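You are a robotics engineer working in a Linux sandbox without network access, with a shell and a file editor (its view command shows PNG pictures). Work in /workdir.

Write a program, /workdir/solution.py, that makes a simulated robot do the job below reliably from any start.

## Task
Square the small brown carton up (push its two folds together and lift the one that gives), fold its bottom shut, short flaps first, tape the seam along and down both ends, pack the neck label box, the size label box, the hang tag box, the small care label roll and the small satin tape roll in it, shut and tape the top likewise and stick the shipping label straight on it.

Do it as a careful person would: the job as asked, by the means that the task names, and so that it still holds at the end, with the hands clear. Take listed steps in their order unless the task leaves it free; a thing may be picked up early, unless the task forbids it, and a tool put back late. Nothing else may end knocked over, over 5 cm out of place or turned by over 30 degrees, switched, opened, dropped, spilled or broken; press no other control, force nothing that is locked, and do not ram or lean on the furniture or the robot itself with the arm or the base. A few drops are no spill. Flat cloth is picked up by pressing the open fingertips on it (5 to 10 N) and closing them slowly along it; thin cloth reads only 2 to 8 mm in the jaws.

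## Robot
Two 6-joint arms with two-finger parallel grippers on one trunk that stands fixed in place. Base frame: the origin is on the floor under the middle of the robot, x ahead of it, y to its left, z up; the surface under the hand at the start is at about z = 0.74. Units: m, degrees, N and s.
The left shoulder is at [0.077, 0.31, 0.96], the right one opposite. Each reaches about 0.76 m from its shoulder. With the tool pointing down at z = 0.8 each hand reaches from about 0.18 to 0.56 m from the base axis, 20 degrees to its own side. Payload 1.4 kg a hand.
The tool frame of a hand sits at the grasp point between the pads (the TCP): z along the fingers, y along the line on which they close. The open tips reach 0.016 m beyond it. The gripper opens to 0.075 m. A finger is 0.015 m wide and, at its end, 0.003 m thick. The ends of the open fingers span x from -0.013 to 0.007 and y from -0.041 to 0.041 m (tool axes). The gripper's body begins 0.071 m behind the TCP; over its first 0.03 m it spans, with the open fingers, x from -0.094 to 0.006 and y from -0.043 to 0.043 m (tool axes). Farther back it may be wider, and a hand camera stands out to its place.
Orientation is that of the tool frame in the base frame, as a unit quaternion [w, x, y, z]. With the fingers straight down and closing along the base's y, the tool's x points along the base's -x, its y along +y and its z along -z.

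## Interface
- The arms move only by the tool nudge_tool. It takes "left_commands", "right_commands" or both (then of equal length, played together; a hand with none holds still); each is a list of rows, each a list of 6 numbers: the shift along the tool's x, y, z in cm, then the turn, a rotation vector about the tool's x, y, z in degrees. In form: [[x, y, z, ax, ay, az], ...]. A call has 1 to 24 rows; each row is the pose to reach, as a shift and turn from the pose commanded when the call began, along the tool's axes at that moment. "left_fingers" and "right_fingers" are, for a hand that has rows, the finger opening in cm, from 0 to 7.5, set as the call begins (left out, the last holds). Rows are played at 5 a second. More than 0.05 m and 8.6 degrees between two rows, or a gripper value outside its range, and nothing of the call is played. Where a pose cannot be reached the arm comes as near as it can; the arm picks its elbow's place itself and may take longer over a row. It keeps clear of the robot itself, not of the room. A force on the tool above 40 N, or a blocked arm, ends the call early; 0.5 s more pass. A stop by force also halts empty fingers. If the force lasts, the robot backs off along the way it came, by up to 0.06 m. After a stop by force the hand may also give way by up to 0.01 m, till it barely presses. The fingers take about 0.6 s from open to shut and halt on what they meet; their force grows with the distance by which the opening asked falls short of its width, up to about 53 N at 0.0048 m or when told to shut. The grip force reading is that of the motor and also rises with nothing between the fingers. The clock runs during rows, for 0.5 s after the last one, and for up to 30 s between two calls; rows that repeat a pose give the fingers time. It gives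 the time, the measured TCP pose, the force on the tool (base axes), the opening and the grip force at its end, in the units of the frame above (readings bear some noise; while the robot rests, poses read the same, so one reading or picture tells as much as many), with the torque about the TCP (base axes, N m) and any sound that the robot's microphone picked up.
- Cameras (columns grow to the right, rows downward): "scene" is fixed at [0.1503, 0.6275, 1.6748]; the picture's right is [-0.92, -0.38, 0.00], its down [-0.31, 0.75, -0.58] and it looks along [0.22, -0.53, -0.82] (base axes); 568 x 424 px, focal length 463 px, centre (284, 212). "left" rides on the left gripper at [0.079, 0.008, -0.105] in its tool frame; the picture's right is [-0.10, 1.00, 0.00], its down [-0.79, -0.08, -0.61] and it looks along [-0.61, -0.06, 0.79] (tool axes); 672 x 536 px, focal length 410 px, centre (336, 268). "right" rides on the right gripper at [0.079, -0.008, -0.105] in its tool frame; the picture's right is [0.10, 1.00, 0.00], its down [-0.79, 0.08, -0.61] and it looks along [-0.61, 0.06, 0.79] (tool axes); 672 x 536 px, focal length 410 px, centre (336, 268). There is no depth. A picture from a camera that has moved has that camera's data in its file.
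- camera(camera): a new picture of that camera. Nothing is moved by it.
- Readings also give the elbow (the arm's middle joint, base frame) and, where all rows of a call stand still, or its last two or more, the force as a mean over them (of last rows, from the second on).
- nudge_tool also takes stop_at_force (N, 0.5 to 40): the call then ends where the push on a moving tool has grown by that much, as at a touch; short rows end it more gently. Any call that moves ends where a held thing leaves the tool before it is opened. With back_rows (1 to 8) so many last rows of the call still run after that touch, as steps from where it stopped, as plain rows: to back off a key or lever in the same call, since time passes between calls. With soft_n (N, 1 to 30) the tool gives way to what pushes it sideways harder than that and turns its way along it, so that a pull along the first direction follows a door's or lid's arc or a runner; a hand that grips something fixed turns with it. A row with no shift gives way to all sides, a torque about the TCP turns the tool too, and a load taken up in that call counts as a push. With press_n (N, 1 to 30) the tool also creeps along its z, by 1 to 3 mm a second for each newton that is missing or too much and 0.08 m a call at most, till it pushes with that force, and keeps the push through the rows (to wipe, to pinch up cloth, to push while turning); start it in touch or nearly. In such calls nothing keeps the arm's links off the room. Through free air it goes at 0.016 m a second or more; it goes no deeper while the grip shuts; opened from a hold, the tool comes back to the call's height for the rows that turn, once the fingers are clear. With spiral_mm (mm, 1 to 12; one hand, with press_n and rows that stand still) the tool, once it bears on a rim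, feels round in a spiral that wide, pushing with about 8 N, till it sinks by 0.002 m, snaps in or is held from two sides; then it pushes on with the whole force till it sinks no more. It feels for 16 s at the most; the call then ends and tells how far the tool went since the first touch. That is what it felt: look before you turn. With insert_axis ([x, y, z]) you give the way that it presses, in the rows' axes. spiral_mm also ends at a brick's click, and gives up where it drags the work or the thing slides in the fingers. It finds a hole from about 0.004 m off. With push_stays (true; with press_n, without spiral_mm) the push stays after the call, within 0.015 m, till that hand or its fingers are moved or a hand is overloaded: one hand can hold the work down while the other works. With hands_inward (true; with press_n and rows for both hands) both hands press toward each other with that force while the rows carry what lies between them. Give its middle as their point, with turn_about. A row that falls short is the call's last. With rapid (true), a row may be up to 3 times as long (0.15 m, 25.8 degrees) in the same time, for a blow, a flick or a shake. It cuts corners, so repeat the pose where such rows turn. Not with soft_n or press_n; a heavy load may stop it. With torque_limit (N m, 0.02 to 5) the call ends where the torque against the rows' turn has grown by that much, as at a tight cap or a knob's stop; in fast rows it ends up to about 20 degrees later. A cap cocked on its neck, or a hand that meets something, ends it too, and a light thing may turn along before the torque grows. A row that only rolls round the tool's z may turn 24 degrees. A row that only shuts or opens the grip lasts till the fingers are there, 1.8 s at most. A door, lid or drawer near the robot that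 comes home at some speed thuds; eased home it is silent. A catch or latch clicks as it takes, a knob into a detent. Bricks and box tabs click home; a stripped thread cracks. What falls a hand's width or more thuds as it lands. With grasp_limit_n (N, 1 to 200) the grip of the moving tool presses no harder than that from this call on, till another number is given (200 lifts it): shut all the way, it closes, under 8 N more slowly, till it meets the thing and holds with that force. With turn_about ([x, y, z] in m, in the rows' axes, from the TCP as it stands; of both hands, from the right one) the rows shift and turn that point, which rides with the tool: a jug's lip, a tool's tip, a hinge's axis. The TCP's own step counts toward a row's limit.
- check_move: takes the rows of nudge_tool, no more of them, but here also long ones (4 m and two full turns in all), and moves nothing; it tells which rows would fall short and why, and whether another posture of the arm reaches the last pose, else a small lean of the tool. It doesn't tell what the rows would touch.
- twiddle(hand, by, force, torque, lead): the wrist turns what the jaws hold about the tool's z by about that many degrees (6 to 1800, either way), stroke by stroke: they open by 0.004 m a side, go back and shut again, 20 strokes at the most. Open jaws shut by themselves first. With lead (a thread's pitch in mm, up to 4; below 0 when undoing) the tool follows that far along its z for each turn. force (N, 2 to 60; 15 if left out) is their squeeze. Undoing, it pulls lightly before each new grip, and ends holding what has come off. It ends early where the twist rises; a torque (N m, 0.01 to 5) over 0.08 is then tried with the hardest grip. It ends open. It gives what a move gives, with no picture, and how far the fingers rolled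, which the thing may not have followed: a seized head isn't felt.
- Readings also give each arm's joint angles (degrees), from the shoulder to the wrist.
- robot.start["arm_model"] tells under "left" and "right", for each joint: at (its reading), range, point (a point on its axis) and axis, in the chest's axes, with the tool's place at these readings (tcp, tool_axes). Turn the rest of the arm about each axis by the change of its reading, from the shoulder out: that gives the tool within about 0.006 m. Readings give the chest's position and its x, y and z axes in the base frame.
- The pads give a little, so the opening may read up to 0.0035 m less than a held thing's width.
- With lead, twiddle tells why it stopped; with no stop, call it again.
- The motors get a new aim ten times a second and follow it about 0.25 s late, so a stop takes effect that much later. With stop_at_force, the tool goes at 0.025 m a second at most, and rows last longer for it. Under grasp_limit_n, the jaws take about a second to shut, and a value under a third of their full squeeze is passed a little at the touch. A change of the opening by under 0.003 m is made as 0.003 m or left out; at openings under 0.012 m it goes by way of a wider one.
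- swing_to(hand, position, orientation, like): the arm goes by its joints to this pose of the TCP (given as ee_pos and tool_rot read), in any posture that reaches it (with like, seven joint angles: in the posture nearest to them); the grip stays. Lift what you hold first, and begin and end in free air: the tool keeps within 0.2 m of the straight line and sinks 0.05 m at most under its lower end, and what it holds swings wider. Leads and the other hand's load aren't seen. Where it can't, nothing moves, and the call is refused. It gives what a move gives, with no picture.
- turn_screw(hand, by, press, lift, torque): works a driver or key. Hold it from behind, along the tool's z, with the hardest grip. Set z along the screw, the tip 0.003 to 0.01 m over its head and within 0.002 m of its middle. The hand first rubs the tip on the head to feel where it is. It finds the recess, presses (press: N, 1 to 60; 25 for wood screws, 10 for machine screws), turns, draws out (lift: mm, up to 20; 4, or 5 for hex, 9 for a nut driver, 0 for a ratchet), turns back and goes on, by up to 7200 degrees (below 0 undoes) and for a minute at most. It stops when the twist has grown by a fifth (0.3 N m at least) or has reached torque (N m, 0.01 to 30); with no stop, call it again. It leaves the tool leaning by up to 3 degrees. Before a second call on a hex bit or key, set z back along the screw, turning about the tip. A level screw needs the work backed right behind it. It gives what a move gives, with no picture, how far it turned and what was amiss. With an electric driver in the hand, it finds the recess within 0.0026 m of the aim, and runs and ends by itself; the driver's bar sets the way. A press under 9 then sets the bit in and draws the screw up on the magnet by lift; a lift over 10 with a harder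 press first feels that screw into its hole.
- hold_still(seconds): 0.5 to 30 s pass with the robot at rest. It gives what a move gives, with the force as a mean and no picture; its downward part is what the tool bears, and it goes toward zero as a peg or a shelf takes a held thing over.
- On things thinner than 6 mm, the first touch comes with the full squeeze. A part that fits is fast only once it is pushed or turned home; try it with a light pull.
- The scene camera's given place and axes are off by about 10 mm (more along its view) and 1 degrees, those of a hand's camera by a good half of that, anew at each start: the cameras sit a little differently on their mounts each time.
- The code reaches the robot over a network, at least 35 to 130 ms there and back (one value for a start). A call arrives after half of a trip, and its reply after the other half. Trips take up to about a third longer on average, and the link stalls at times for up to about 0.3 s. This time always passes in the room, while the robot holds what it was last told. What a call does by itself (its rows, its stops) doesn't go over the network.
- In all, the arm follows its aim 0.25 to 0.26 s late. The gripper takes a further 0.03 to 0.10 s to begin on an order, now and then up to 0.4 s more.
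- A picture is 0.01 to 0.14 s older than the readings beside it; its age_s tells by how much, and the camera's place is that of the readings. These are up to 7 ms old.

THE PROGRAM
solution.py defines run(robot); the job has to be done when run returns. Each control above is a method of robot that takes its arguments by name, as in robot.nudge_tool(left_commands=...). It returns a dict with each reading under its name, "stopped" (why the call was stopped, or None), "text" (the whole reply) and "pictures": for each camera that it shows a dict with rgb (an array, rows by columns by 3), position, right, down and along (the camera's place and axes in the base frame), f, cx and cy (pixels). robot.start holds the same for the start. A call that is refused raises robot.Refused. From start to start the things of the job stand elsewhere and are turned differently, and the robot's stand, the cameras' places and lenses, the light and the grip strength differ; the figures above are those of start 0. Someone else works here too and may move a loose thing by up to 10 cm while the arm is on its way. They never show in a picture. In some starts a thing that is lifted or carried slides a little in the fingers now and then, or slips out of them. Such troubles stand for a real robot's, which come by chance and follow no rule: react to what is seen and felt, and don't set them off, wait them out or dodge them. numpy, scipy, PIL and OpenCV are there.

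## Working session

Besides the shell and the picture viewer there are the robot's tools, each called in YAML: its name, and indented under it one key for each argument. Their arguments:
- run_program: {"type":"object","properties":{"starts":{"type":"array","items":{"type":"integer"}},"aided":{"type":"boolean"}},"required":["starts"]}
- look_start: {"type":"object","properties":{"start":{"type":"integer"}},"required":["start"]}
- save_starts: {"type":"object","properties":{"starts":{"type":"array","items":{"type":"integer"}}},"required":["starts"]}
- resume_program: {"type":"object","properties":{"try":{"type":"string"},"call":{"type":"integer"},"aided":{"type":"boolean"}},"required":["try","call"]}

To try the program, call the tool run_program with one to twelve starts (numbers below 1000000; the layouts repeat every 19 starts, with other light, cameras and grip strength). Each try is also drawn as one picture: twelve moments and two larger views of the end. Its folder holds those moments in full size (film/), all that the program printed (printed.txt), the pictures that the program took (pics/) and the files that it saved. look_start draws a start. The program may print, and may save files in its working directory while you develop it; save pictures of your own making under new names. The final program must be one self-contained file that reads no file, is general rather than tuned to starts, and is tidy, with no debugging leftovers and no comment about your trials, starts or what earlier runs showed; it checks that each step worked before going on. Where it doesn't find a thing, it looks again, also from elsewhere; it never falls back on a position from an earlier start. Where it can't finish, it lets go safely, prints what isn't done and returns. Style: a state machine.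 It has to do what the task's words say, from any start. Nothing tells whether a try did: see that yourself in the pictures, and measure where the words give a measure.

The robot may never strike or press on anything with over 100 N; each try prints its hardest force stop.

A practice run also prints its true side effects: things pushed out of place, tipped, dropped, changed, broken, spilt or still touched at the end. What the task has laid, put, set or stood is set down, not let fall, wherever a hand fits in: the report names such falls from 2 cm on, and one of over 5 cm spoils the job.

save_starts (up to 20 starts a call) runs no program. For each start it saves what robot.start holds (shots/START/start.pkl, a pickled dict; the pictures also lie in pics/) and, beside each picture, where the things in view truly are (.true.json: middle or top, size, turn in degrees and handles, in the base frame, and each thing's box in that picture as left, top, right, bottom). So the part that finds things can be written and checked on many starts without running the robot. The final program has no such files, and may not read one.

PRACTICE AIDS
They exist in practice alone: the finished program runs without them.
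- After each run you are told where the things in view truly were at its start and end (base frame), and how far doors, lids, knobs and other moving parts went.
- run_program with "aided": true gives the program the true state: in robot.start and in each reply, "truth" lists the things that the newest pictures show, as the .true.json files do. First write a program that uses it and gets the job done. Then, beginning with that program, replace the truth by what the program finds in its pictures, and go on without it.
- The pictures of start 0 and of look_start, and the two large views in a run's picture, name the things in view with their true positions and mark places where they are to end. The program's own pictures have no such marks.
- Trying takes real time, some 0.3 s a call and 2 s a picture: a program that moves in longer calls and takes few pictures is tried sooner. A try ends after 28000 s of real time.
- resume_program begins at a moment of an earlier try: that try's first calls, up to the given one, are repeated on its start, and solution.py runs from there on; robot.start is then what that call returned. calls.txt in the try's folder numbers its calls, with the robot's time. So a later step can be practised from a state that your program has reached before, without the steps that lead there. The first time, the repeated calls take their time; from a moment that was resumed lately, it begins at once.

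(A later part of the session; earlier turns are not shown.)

```bash
cd /workdir && wc -l src/*.py && ls runs | tail -20
```

```text
   162 src/a_geometry.py
   188 src/b_arm.py
   148 src/c_planning.py
   134 src/d_rig.py
   223 src/e_models.py
   144 src/f_vision.py
   237 src/g_fitting.py
   222 src/h_eyes.py
   260 src/i_handling.py
   251 src/j_layout.py
   514 src/k_job.py
  2483 total
049_start7
050_start7
051_start7
052_start7
053_start7
054_start7
055_start7
056_start7
057_start7
058_start7
059_start7
060_start1
060_start11
060_start5
060_start6
060_start8
061_start11
061_start3
061_start7
062_start7
```

```bash
cd /workdir && cat src/a_geometry.py src/b_arm.py src/c_planning.py src/d_rig.py
```

```text
"""Erects, tapes, packs and labels a small carton with two light arms.

The program is a state machine (class Job). Every state looks at the work with a hand camera, acts, and
checks the outcome before it names the next state. Lengths are metres, angles degrees, forces newtons.
All places are in a world frame in which the table top is level at TABLE; both arms are calibrated
into that frame at the start, against the flat carton.
"""
import collections
import contextlib
import enum
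import functools
import itertools
import math
from dataclasses import dataclass, replace

import cv2
import numpy as np
from scipy.optimize import least_squares, minimize
from scipy.spatial import KDTree
from scipy.spatial.transform import Rotation

TABLE = 0.74
EX, EY, EZ = np.eye(3)
ZERO = np.zeros(3)
rad, deg = np.radians, np.degrees


class Setback(Exception):
    """A step could not be done or did not work."""


# ---------------------------------------------------------------------------------------------- geometry

def vec(*values):
    return np.array(values, float)


def unit(v):
    return np.asarray(v, float) / np.linalg.norm(v, axis=-1, keepdims=True)


def sin(angle):
    return np.sin(rad(angle))


def cos(angle):
    return np.cos(rad(angle))


def azimuth(v):
    return deg(math.atan2(v[1], v[0]))


def wrap(angle, period=360):
    return (angle + period / 2) % period - period / 2


def turned(rotvec):
    """Rotation matrices of rotation vectors given in degrees."""
    return Rotation.from_rotvec(rad(rotvec)).as_matrix()


def rot(axis, angle):
    return turned(unit(axis) * angle)


def rot_z(angle):
    c, s = cos(angle), sin(angle)
    return np.array([[c, -s, 0], [s, c, 0], [0, 0, 1]])


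def rotvec(R):
    return deg(Rotation.from_matrix(R).as_rotvec())


def axes(z, x):
    """The rotation whose z axis is z and whose x axis lies toward x."""
    z = unit(z)
    x = unit(x - np.dot(x, z) * z)
    return np.column_stack([x, np.cross(z, x), z])


def pose(R, p):
    T = np.eye(4)
    T[:3, :3], T[:3, 3] = R, p
    return T


def inverse(T):
    return pose(T[:3, :3].T, -T[:3, :3].T @ T[:3, 3])


def apply(T, points):
    return np.asarray(points) @ T[:3, :3].T + T[:3, 3]


def shifted(T, d):
    return pose(T[:3, :3], T[:3, 3] + d)


def raised(T, height):
    return shifted(T, EZ * height)


def apart(A, B):
    """Distance and angle between two poses."""
    return np.linalg.norm(A[:3, 3] - B[:3, 3]), np.linalg.norm(rotvec(A[:3, :3].T @ B[:3, :3]))


def blend(A, B, t):
    return pose(A[:3, :3] @ turned(t * rotvec(A[:3, :3].T @ B[:3, :3])), A[:3, 3] + t * (B[:3, 3] - A[:3, 3]))


def line(A, B, step=0.02, turn=6.5):
    distance, angle = apart(A, B)
    return [blend(A, B, t) for t in steps(0, 1, 1 / max(distance / step, angle / turn, 1))]


def steps(start, end, step):
    """Evenly spaced values after start, up to end, at most one step apart in each component."""
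    count = max(1, math.ceil(np.max(np.abs(np.subtract(end, start)) / step) - 1e-9))
    return list(np.linspace(start, end, count + 1)[1:])


def down(yaw=0.0, pitch=0.0, lean=0.0):
    """A tool that points down; pitch swings its tips ahead along yaw, lean swings them to the left."""
    return rot_z(yaw) @ rot(EY, -pitch) @ rot(EX, lean) @ np.diag([-1.0, 1, -1])


FINGERTIP = vec(0.001, 0, 0.017)


def tip_at(R, point):
    """The tool pose that has the ends of the fingers at a point."""
    return pose(R, point - R @ FINGERTIP)


SIGNS = np.array(list(itertools.product((-1, 1), repeat=3)))
SPHERE = unit([way for way in itertools.product((-1, 0, 1), repeat=3) if any(way)])


def corners(box):
    """A box is a pose and three half sizes."""
    return apply(box[0], SIGNS * box[1])


def lattice(boxes, spacing=0.025):
    """Points all through some boxes."""
    return np.vstack([apply(T, list(itertools.product(*(np.linspace(-h, h, 1 + math.ceil(2 * h / spacing))
                                                        for h in half)))) for T, half in boxes])


def block(low, high, T=np.eye(4)):
    low, high = vec(*low), vec(*high)
    return T @ pose(np.eye(3), (low + high) / 2), (high - low) / 2


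def cylinder(x, y, radius, low, high, sides=24):
    angles = np.arange(sides) * 360 / sides
    ring = np.column_stack([x + radius * cos(angles), y + radius * sin(angles)])
    return np.vstack([np.column_stack([ring, np.full(sides, z)]) for z in (low, high)])


# -------------------------------------------------------------------------------------------------- arms

JOINT_LOW = vec(-148, -88, 2, -88, 2, -118)
JOINT_HIGH = vec(173, 118, 175, 88, 178, 118)
STIFFNESS = vec(80, 80, 80, 10, 10, 10)
SHOULDER_OUT, UPPER_ARM, FOREARM, WRIST_LINK, HAND_LENGTH, HAND_OFFSET = 0.02, 0.264, 0.2522, 0.0726, 0.16774, 0.04397
ELBOW_BEND = 13.77
LEAST_BEND = 18  # with a straighter elbow the joints' friction reads as a great force on the tool
OPEN = 0.075
LEAN_ANGLES = np.repeat((1, 2, 3, 4.5, 6, 8, 10, 12), len(SPHERE))
LEANS = turned(np.tile(SPHERE, (8, 1)) * LEAN_ANGLES[:, None])


@dataclass
class Motion:
    """What one arm does in a call: joint rows, the wrench it exerts in each, and a finger opening."""
    arm: 'Arm'
    rows: list
    push: object = None
    grip: float = None


class Arm:
    """Kinematics, calibration and command state of one arm.

    The joints are soft springs with dry friction, so each command leads its aim by the friction and by
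    the deflection that the wanted push and the load will cause.
    """

    def __init__(self, name):
        self.name = name
        self.side = 1 if name == 'left' else -1
        self.root = vec(0.06, 0.3 * self.side, 0.96)
        self.offset, self.base, self.mount, self.calibrated = np.zeros(6), np.eye(4), np.eye(4), False
        self.lens, self.focal = np.eye(4), 1.0
        self.q, self.width = np.zeros(6), OPEN
        self.command, self.aim, self.heading, self.push = np.eye(4), np.zeros(6), np.zeros(6), np.zeros(6)
        self.load = None
        self.held = None

    def chain(self, Q):
        """Uncalibrated tool axes, tool point, joint points and link directions for many postures."""
        q = np.atleast_2d(Q)
        out = np.stack([cos(q[:, 0]), -self.side * sin(q[:, 0]), 0 * q[:, 0]], 1)
        across = np.stack([-out[:, 1], out[:, 0], out[:, 2]], 1)

        def tilted(angle):
            return out * sin(angle)[:, None] + EZ * cos(angle)[:, None]

        pitch = q[:, 1:4].sum(1)
        shoulder = self.root + SHOULDER_OUT * out
        elbow = shoulder + UPPER_ARM * tilted(q[:, 1])
        knuckle = elbow + FOREARM * tilted(q[:, 1] + q[:, 2] - ELBOW_BEND)
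        ahead, below = tilted(pitch), tilted(pitch + 90)
        wrist = knuckle + WRIST_LINK * ahead
        swing, roll = self.side * (q[:, 4:5] - 90), -self.side * q[:, 5:6]
        z = ahead * cos(swing) + across * sin(swing)
        x = below * cos(roll) + np.cross(z, below) * sin(roll)
        R = np.stack([x, np.cross(z, x), z], 2)
        return R, wrist + HAND_LENGTH * z + HAND_OFFSET * x, (shoulder, elbow, knuckle, wrist), (across, below)

    def nominal(self, q):
        R, p = self.chain(q)[:2]
        return pose(R[0], p[0])

    def tool(self, q):
        return self.base @ self.nominal(q + self.offset)

    @property
    def goal(self):
        return self.tool(self.aim)

    @property
    def actual(self):
        return self.tool(self.q)

    @property
    def lag(self):
        """How far the fingertips are from where they are meant to be."""
        return apply(self.actual, FINGERTIP) - apply(self.goal, FINGERTIP)

    @property
    def rest(self):
        return pose(down(0, 20), (0.3, 0.42 * self.side, 1.0))

    def bearing(self, point):
        return azimuth(point[:2] - self.root[:2])

    def solve(self, R, p):
        """Joint angles for many tool poses, and the room left to the nearest joint limit."""
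        R, p = self.base[:3, :3].T @ R, apply(inverse(self.base), p)
        wrist = p - HAND_LENGTH * R[..., 2] - HAND_OFFSET * R[..., 0] - self.root
        x, z = np.broadcast_to(R[..., 0], wrist.shape), np.broadcast_to(R[..., 2], wrist.shape)
        yaw = np.arctan2(wrist[..., 1], wrist[..., 0])
        c, s = np.cos(yaw), np.sin(yaw)
        swing = np.arcsin(np.clip(z[..., 1] * c - z[..., 0] * s, -1, 1))
        pitch = np.arctan2(z[..., 0] * c + z[..., 1] * s, z[..., 2]) % (2 * math.pi)
        far = np.hypot(wrist[..., 0], wrist[..., 1]) - SHOULDER_OUT - WRIST_LINK * np.sin(pitch)
        high = wrist[..., 2] - WRIST_LINK * np.cos(pitch)
        fold = (far ** 2 + high ** 2 - UPPER_ARM ** 2 - FOREARM ** 2) / (2 * UPPER_ARM * FOREARM)
        bend = np.arccos(np.clip(fold, -1, 1))
        lift = np.arctan2(far, high) - np.arctan2(FOREARM * np.sin(bend), UPPER_ARM + FOREARM * np.cos(bend))
        below = np.stack([c * np.cos(pitch), s * np.cos(pitch), -np.sin(pitch)], -1)
        roll = np.arctan2((x * np.cross(z, below)).sum(-1), (x * below).sum(-1))
        elbow = bend + rad(ELBOW_BEND)
        q = deg(np.stack([-self.side * yaw, lift, elbow, pitch - lift - elbow, math.pi / 2 + self.side * swing,
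                          -self.side * roll], -1)) - self.offset
        return q, np.minimum(np.minimum(q - JOINT_LOW, JOINT_HIGH - q).min(-1), deg(bend) - LEAST_BEND)

    def postures(self, poses):
        T = np.reshape(poses, (-1, 4, 4))
        return self.solve(T[:, :3, :3], T[:, :3, 3])

    def room(self, poses):
        return self.postures(poses)[1].min()

    def joints(self, poses):
        """Joint angles for poses; one just out of reach is leant about its fingertips as little as will do."""
        T = np.reshape(poses, (-1, 4, 4))
        Q, room = self.postures(T)
        for k in np.flatnonzero(room < 2):
            R = LEANS @ T[k, :3, :3]
            options, rooms = self.solve(R, apply(T[k], FINGERTIP) - R @ FINGERTIP)
            best = np.argmax(np.minimum(rooms, 2.5) - LEAN_ANGLES / 20 + rooms / 1000)
            if rooms[best] < -2:
                raise Setback(f'the {self.name} hand cannot reach a pose')
            Q[k] = options[best]
        return Q

    def lead(self, q, heading, push):
        """The joint angles to command so that the arm comes to rest at q while it exerts the push."""
        R, p, points, (across, below) = self.chain(q + self.offset)
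        (shoulder, elbow, knuckle, wrist), z = (point[0] for point in points), R[0, :, 2]
        pivots = np.array([self.root, shoulder, elbow, knuckle, wrist, wrist])
        spins = np.array([-self.side * EZ, *[across[0]] * 3, -self.side * below[0], -self.side * z])
        force, moment = push[:3], push[3:]
        if self.load is not None:
            weight = EZ * 9.81 * self.load[0]
            force, moment = force + weight, moment + np.cross(R[0] @ self.load[1], weight)
        torque = (spins * (np.cross(p[0] - pivots, force) + moment)).sum(1)
        masses = vec(1.47, 0.98, 0.47, 0.4, 0.6) * 9.81
        centres = np.array([(shoulder + elbow) / 2, (elbow + knuckle) / 2, (knuckle + wrist) / 2,
                            wrist + 0.03 * z, wrist + 0.09 * z])
        out = np.cross(across[0], EZ)
        on_shoulder = abs(masses @ (centres - shoulder) @ out)
        on_knuckle = abs(masses[2:] @ (centres[2:] - knuckle) @ out)
        friction = vec(0.48, 0.38 + 0.11 * on_shoulder, 1.02, 0.72 + 0.26 * on_knuckle, 0.92, 0.76)
        return np.clip(q + friction * heading + deg(torque / STIFFNESS), JOINT_LOW + 0.2, JOINT_HIGH - 0.2)

    def along(self, poses, push=None, grip=None):
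        """A row for each pose. A single push is reached by the last row; a list gives one for each row."""
        return Motion(self, list(self.joints(poses)), push, grip)

    def to(self, *poses, step=0.015, push=None, grip=None):
        ends = [self.goal, *poses]
        return self.along([T for A, B in zip(ends, ends[1:]) for T in line(A, B, step)], push, grip)

    def stay(self, rows=3, push=None, grip=None):
        return Motion(self, [self.aim] * rows, push, grip)

    def balls(self, Q, width=None, held=None):
        """Centres and radii of balls that cover the arm, its hand and what it holds, for many postures."""
        R, p, (shoulder, elbow, knuckle, wrist), (across, below) = self.chain(np.atleast_2d(Q) + self.offset)
        hand = hand_balls(round(self.width if width is None else width, 3))
        hand = np.vstack([hand, *(extra for extra in (self.held, held) if extra is not None)])
        motor = knuckle - 0.06 * below
        links = [(wrist - below * t, 0.032) for t in (0.045, 0.075)]
        links += [(motor + across * t, 0.036) for t in (-0.015, 0.015)]
        links += [(elbow + (motor - elbow) * t, 0.036) for t in np.linspace(0, 0.85, 6)]
        links += [(shoulder + (elbow - shoulder) * t, 0.042) for t in (0.45, 0.65, 0.85)]
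        centres = np.concatenate([np.einsum('nij,kj->nki', R, hand[:, :3]) + p[:, None],
                                  np.stack([centre for centre, _ in links], 1)], 1)
        return apply(self.base, centres), np.r_[hand[:, 3], [radius for _, radius in links]]


@functools.lru_cache(None)
def hand_balls(width):
    """Balls (x, y, z, radius) over the gripper in the tool frame."""
    finger = ((1.5, 1.5, 13, 4.5), (0, 2.5, 5, 6), (-1, 3.5, -5, 7), (-13, 3.5, -5, 7), (-3, 6, -20, 9),
              (-24, 6, -20, 9), (-6, 10, -36, 12), (-36, 10, -36, 12), (-8, 14, -53, 14), (-36, 14, -53, 14),
              (-62, 14, -55, 14), (-84, 14, -58, 13))
    balls = [(x, side * (width * 500 + y), z, r) for x, y, z, r in finger for side in (1, -1)]
    balls += [(x, y, -77, 15) for x in (-83, -58, -32, -7) for y in (-32, -11, 11, 32)]
    balls += [(-44, 0, z, 31) for z in (-112, -135, -158, -180)]
    balls += [(x, 0, -125, 11) for x in (0, 20, 40, 60)] + [(83, 0, -122, 21)]
    return np.array(balls) / 1000


# ---------------------------------------------------------------------------------------- moving in free air

TRUNK = [block((-0.167, -0.45, 0.79), (0.167, 0.45, 0.86)), block((-0.07, -0.025, 0.85), (-0.02, 0.025, 1.55))]
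FIXTURES = [block((-0.2, -0.9, 0.64), (1.1, 0.9, TABLE)), *TRUNK]
JOINT_REACH = rad(vec(0.45, 0.45, 0.35, 0.25, 0.22, 0.1))


def box_gaps(centres, radii, boxes):
    """The gap between the balls of each posture and each box."""
    gaps = []
    for T, half in boxes:
        d = np.abs((centres - T[:3, 3]) @ T[:3, :3]) - half
        gaps.append((np.linalg.norm(np.maximum(d, 0), axis=-1) + np.minimum(d.max(-1), 0) - radii).min(-1))
    return np.stack(gaps, -1)


def ball_gaps(centres, radii, others, other_radii):
    """The gap between two sets of balls, posture by posture."""
    squares = ((centres ** 2).sum(-1)[..., None] + (others ** 2).sum(-1)[..., None, :]
               - 2 * centres @ np.swapaxes(others, -1, -2))
    return (np.sqrt(np.maximum(squares, 0)) - radii[:, None] - other_radii).min((-1, -2))


@dataclass
class Reach:
    """Some poses that an arm must take in a step, and the gap that it should then keep to things."""
    arm: Arm
    poses: list
    width: float = 0.0
    held: object = None
    gap: float = 0.015

    def balls(self):
        return self.arm.balls(self.arm.postures(self.poses)[0], self.width, self.held)

    def clearance(self, boxes):
        return box_gaps(*self.balls(), TRUNK + boxes).min() / self.gap

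    def ease(self, boxes):
        """1 if the arm has room to spare in its joints and to the boxes, below 0 if it cannot take the poses."""
        room = self.arm.room(self.poses) / 6
        return room if room < 0 else min(1.0, room, self.clearance(boxes))

    def points(self):
        centres, radii = self.balls()
        return (centres[:, :, None] + radii[:, None, None] * SPHERE).reshape(-1, 3)


def easiest(options, merit, cost=lambda option: 0.0):
    """The option whose merit, which is 1 at most, exceeds its cost by most; and that merit."""
    best, record = None, -np.inf
    for option in sorted(options, key=cost):
        if 1 - cost(option) <= record:
            break
        value = merit(option) - cost(option)
        if value > record:
            best, record = option, value
    return best, record + cost(best)


def finely(way, step=0.012):
    out = [way[0]]
    for a, b in zip(way, way[1:]):
        out += steps(a, b, np.abs(b - a).max() * step / (np.linalg.norm((b - a) * JOINT_REACH) + 1e-9) + 1e-9)
    return np.array(out)


class Planner:
    """Finds a way in joint space that keeps off the boxes and the other arm, by two random trees."""

    def __init__(self, arm, start, end, width, boxes, other):
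        self.arm, self.start, self.end, self.width, self.boxes, self.other = arm, start, end, width, boxes, other
        self.end_gaps, self.end_centres = self.gaps(np.array([start, end]))
        self.random = np.random.default_rng(1)

    def gaps(self, Q):
        centres, radii = self.arm.balls(Q, self.width)
        return np.c_[box_gaps(centres, radii, self.boxes), ball_gaps(centres, radii, *self.other)], centres

    def free(self, a, b):
        """The full margin is asked for only as the way gets clear of its two ends."""
        gaps, centres = self.gaps(finely([a, b]))
        away = np.linalg.norm(centres[:, None] - self.end_centres, axis=3).max(2)
        return np.all(gaps >= np.minimum(0.025, (self.end_gaps - 0.003 + 0.2 * away[:, :, None]).min(1)))

    def grow(self, tree, q, limit):
        nodes, parents = tree
        i = int(np.argmin(np.linalg.norm((np.array(nodes) - q) * JOINT_REACH, axis=1)))
        for _ in range(limit):
            length = np.linalg.norm((q - nodes[i]) * JOINT_REACH)
            new = q if length < 0.06 else nodes[i] + (q - nodes[i]) * 0.06 / length
            if not self.free(nodes[i], new):
                return False
            nodes.append(new)
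            parents.append(i)
            i = len(nodes) - 1
            if new is q:
                break
        return True

    def way(self):
        if self.free(self.start, self.end):
            return [self.start, self.end]
        spread = vec(35, 45, 45, 50, 45, 60)
        low = np.maximum(JOINT_LOW + vec(3, 3, 26, 3, 3, 3), np.minimum(self.start, self.end) - spread)
        high = np.minimum(JOINT_HIGH - 3, np.maximum(self.start, self.end) + spread)
        trees = [([self.start], [-1]), ([self.end], [-1])]
        for k in range(2000):
            one, other = trees[k % 2], trees[1 - k % 2]
            if self.grow(one, self.random.uniform(low, high), 2) and self.grow(other, one[0][-1], 99):
                return self.shortened(self.branch(trees[0])[::-1] + self.branch(trees[1])[1:])
        return None

    @staticmethod
    def branch(tree):
        i, out = len(tree[0]) - 1, []
        while i >= 0:
            out.append(tree[0][i])
            i = tree[1][i]
        return out

    def shortened(self, way):
        for _ in range(40):
            i, j = sorted(self.random.uniform(0, len(way) - 1, 2))
            if int(i) < int(j):
                a, b = (way[int(t)] + (way[int(t) + 1] - way[int(t)]) * (t % 1) for t in (i, j))
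                if self.free(a, b):
                    way = way[:int(i) + 1] + [a, b] + way[int(j) + 1:]
        return way


def paced(arm, way, speed):
    """Joint rows along a way, as far apart as a row allows and slower at the end."""
    Q = finely(way, 0.004)
    R, p = arm.chain(Q)[:2]
    turns = deg(np.arccos(np.clip((np.einsum('nij,nij->n', R[1:], R[:-1]) - 1) / 2, -1, 1)))
    strides = np.max([np.linalg.norm(np.diff(p, axis=0), axis=1) / 0.042, turns / 7.6,
                      np.abs(np.diff(Q, axis=0)).max(1) / 9], 0)
    t = np.r_[0, np.cumsum(strides + 1e-9)] / speed
    count = math.ceil(t[-1] + 0.6)
    times = np.minimum(np.arange(1, count + 1) / (count - 0.6), 1) * t[-1]
    return list(np.column_stack([np.interp(times, t, Q[:, j]) for j in range(6)]))


def padded(rows, count):
    return list(rows) + [rows[-1]] * (count - len(rows))


# --------------------------------------------------------------------------------------------- the robot

class Rig:
    """Both arms and their cameras behind one interface."""

    def __init__(self, robot):
        self.robot = robot
        self.arms = self.left, self.right = Arm('left'), Arm('right')
        self.sounds = []
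        self.read(robot.start)
        for arm in self.arms:
            picture = robot.start['pictures'][arm.name]
            arm.command, arm.aim = arm.nominal(arm.q), arm.q
            arm.lens, arm.focal = inverse(arm.command) @ camera_pose(picture), picture['f']

    def other(self, arm):
        return self.right if arm is self.left else self.left

    def read(self, reply):
        for arm in self.arms:
            arm.q = np.delete(np.array(reply[arm.name + '_joint angles'], float), 2)
            arm.width = reply[arm.name + '_grip_width']
        for text in reply.get('text', '').split('\n'):
            if text.startswith('heard:'):
                self.sounds += text[6:].replace(',', ' ').split()

    def call(self, control, **arguments):
        try:
            reply = getattr(self.robot, control)(**arguments)
        except self.robot.Refused as refusal:
            raise Setback(f'the robot refused a move ({refusal})') from None
        if control != 'camera':
            self.read(reply)
        return reply

    def synchronise(self, arm, rise=0.0):
        """Rows count from the commanded pose, which cannot be read; an absolute move makes it known."""
        arm.push = np.zeros(6)
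        target = raised(arm.nominal(arm.q), rise)
        x, y, z, w = Rotation.from_matrix(target[:3, :3]).as_quat()
        try:
            self.call('swing_to', hand=arm.name, position=target[:3, 3].tolist(),
                      orientation=[float(v) for v in (w, x, y, z)])
        except Setback:
            target = arm.nominal(arm.q)
        arm.command, arm.aim, arm.heading = target, arm.q, np.zeros(6)

    def wait(self, seconds):
        self.call('hold_still', seconds=seconds)

    def play(self, *motions, **options):
        """Plays the motions together; the shorter ones hold their last row."""
        count = max(len(motion.rows) for motion in motions)
        tracks = [self.track(motion, count) for motion in motions]
        rows = []
        for k in range(count):
            pairs = [(track[k], track[k + 1]) for track in tracks]
            size = max(np.max(np.divide(apart(a[0], b[0]), (0.049, 8.5))) for a, b in pairs)
            rows += [[(blend(a[0], b[0], t), *b[1:]) for a, b in pairs] for t in steps(0, 1, 1 / max(size, 1))]
        grips = {m.arm.name + '_fingers': 100.0 * m.grip for m in motions if m.grip is not None}
        for first in range(0, len(rows), 24):
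            part, commands = rows[first:first + 24], {}
            for i, motion in enumerate(motions):
                moves = [inverse(motion.arm.command) @ row[i][0] for row in part]
                commands[motion.arm.name + '_commands'] = [
                    np.r_[100 * T[:3, 3], rotvec(T[:3, :3])].tolist() for T in moves]
            reply = self.call('nudge_tool', **commands, **(grips if first == 0 else {}), **options)
            for motion, state in zip(motions, part[-1]):
                motion.arm.command, motion.arm.aim, motion.arm.heading, motion.arm.push = state
            if reply['stopped'] or 'out of reach' in reply['text']:
                for arm in self.arms:
                    self.synchronise(arm)
                raise Setback(f"a move was stopped ({reply['stopped'] or 'out of reach'})")

    @staticmethod
    def track(motion, count):
        """Command, aim, heading and push of an arm before the motion and after each of its rows."""
        arm = motion.arm
        if isinstance(motion.push, list):
            pushes = [np.r_[push, ZERO][:6] for push in padded(motion.push, count)]
        else:
            last = arm.push if motion.push is None else np.r_[motion.push, ZERO][:6]
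            pushes = np.linspace(arm.push, last, count + 1)[1:]
        track = [(arm.command, arm.aim, arm.heading, arm.push)]
        for q, push in zip(padded(motion.rows, count), pushes):
            heading = np.clip(track[-1][2] + (q - track[-1][1]) / 0.08, -1, 1)
            track.append((arm.nominal(arm.lead(q, heading, push)), q, heading, push))
        return track

    def travel(self, goals, boxes, grip=None, speed=1.0, rest=0):
        """Takes one or both arms through free air to tool poses or postures."""
        goals = {arm: goal if np.ndim(goal) == 1 else arm.joints(goal)[0] for arm, goal in goals.items()}
        widths = {arm: max(arm.width, grip or 0) if arm in goals else arm.width for arm in self.arms}
        for order in itertools.permutations(goals):
            rows = self.ways(order, goals, widths, FIXTURES + boxes, speed)
            if rows:
                self.play(*(Motion(arm, padded(Q, len(Q) + rest), [ZERO], grip) for arm, Q in rows.items()))
                return
        raise Setback('no free way was found')

    def ways(self, order, goals, widths, boxes, speed):
        """Plans the arms one after the other, then starts the second as early as is safe."""
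        now, rows = {arm: arm.aim for arm in self.arms}, {}
        for arm in order:
            other = self.other(arm)
            centres, radii = other.balls(now[other], widths[other])
            if other in goals and not rows and ball_gaps(*arm.balls(goals[arm], widths[arm]), centres, radii) < 0.02:
                return None
            way = Planner(arm, now[arm], goals[arm], widths[arm], boxes, (centres[0], radii)).way()
            if way is None:
                return None
            rows[arm], now[arm] = paced(arm, way, speed), goals[arm]
        if len(order) == 1:
            return rows
        first, second = order
        for delay in range(0, len(rows[first]) + 3, 2):
            late = [second.aim] * delay + rows[second]
            count = max(len(rows[first]), len(late))
            both = {first: padded(rows[first], count), second: padded(late, count)}
            gaps = ball_gaps(*first.balls(both[first], widths[first]), *second.balls(both[second], widths[second]))
            if gaps.min() >= min(0.04, gaps[0] - 0.003, gaps[-1] - 0.003):
                break
        return both

    def photograph(self, arm):
        """A picture is older than its readings, so it counts only once the arm has come to rest."""
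        for _ in range(4):
            picture = self.call('camera', camera=arm.name)['pictures'][arm.name]
            view = View(picture, arm, self.other(arm))
            if np.all(np.less(apart(view.lens, arm.lens), (0.002, 0.35))):
                break
            self.wait(0.5)
        return view
```

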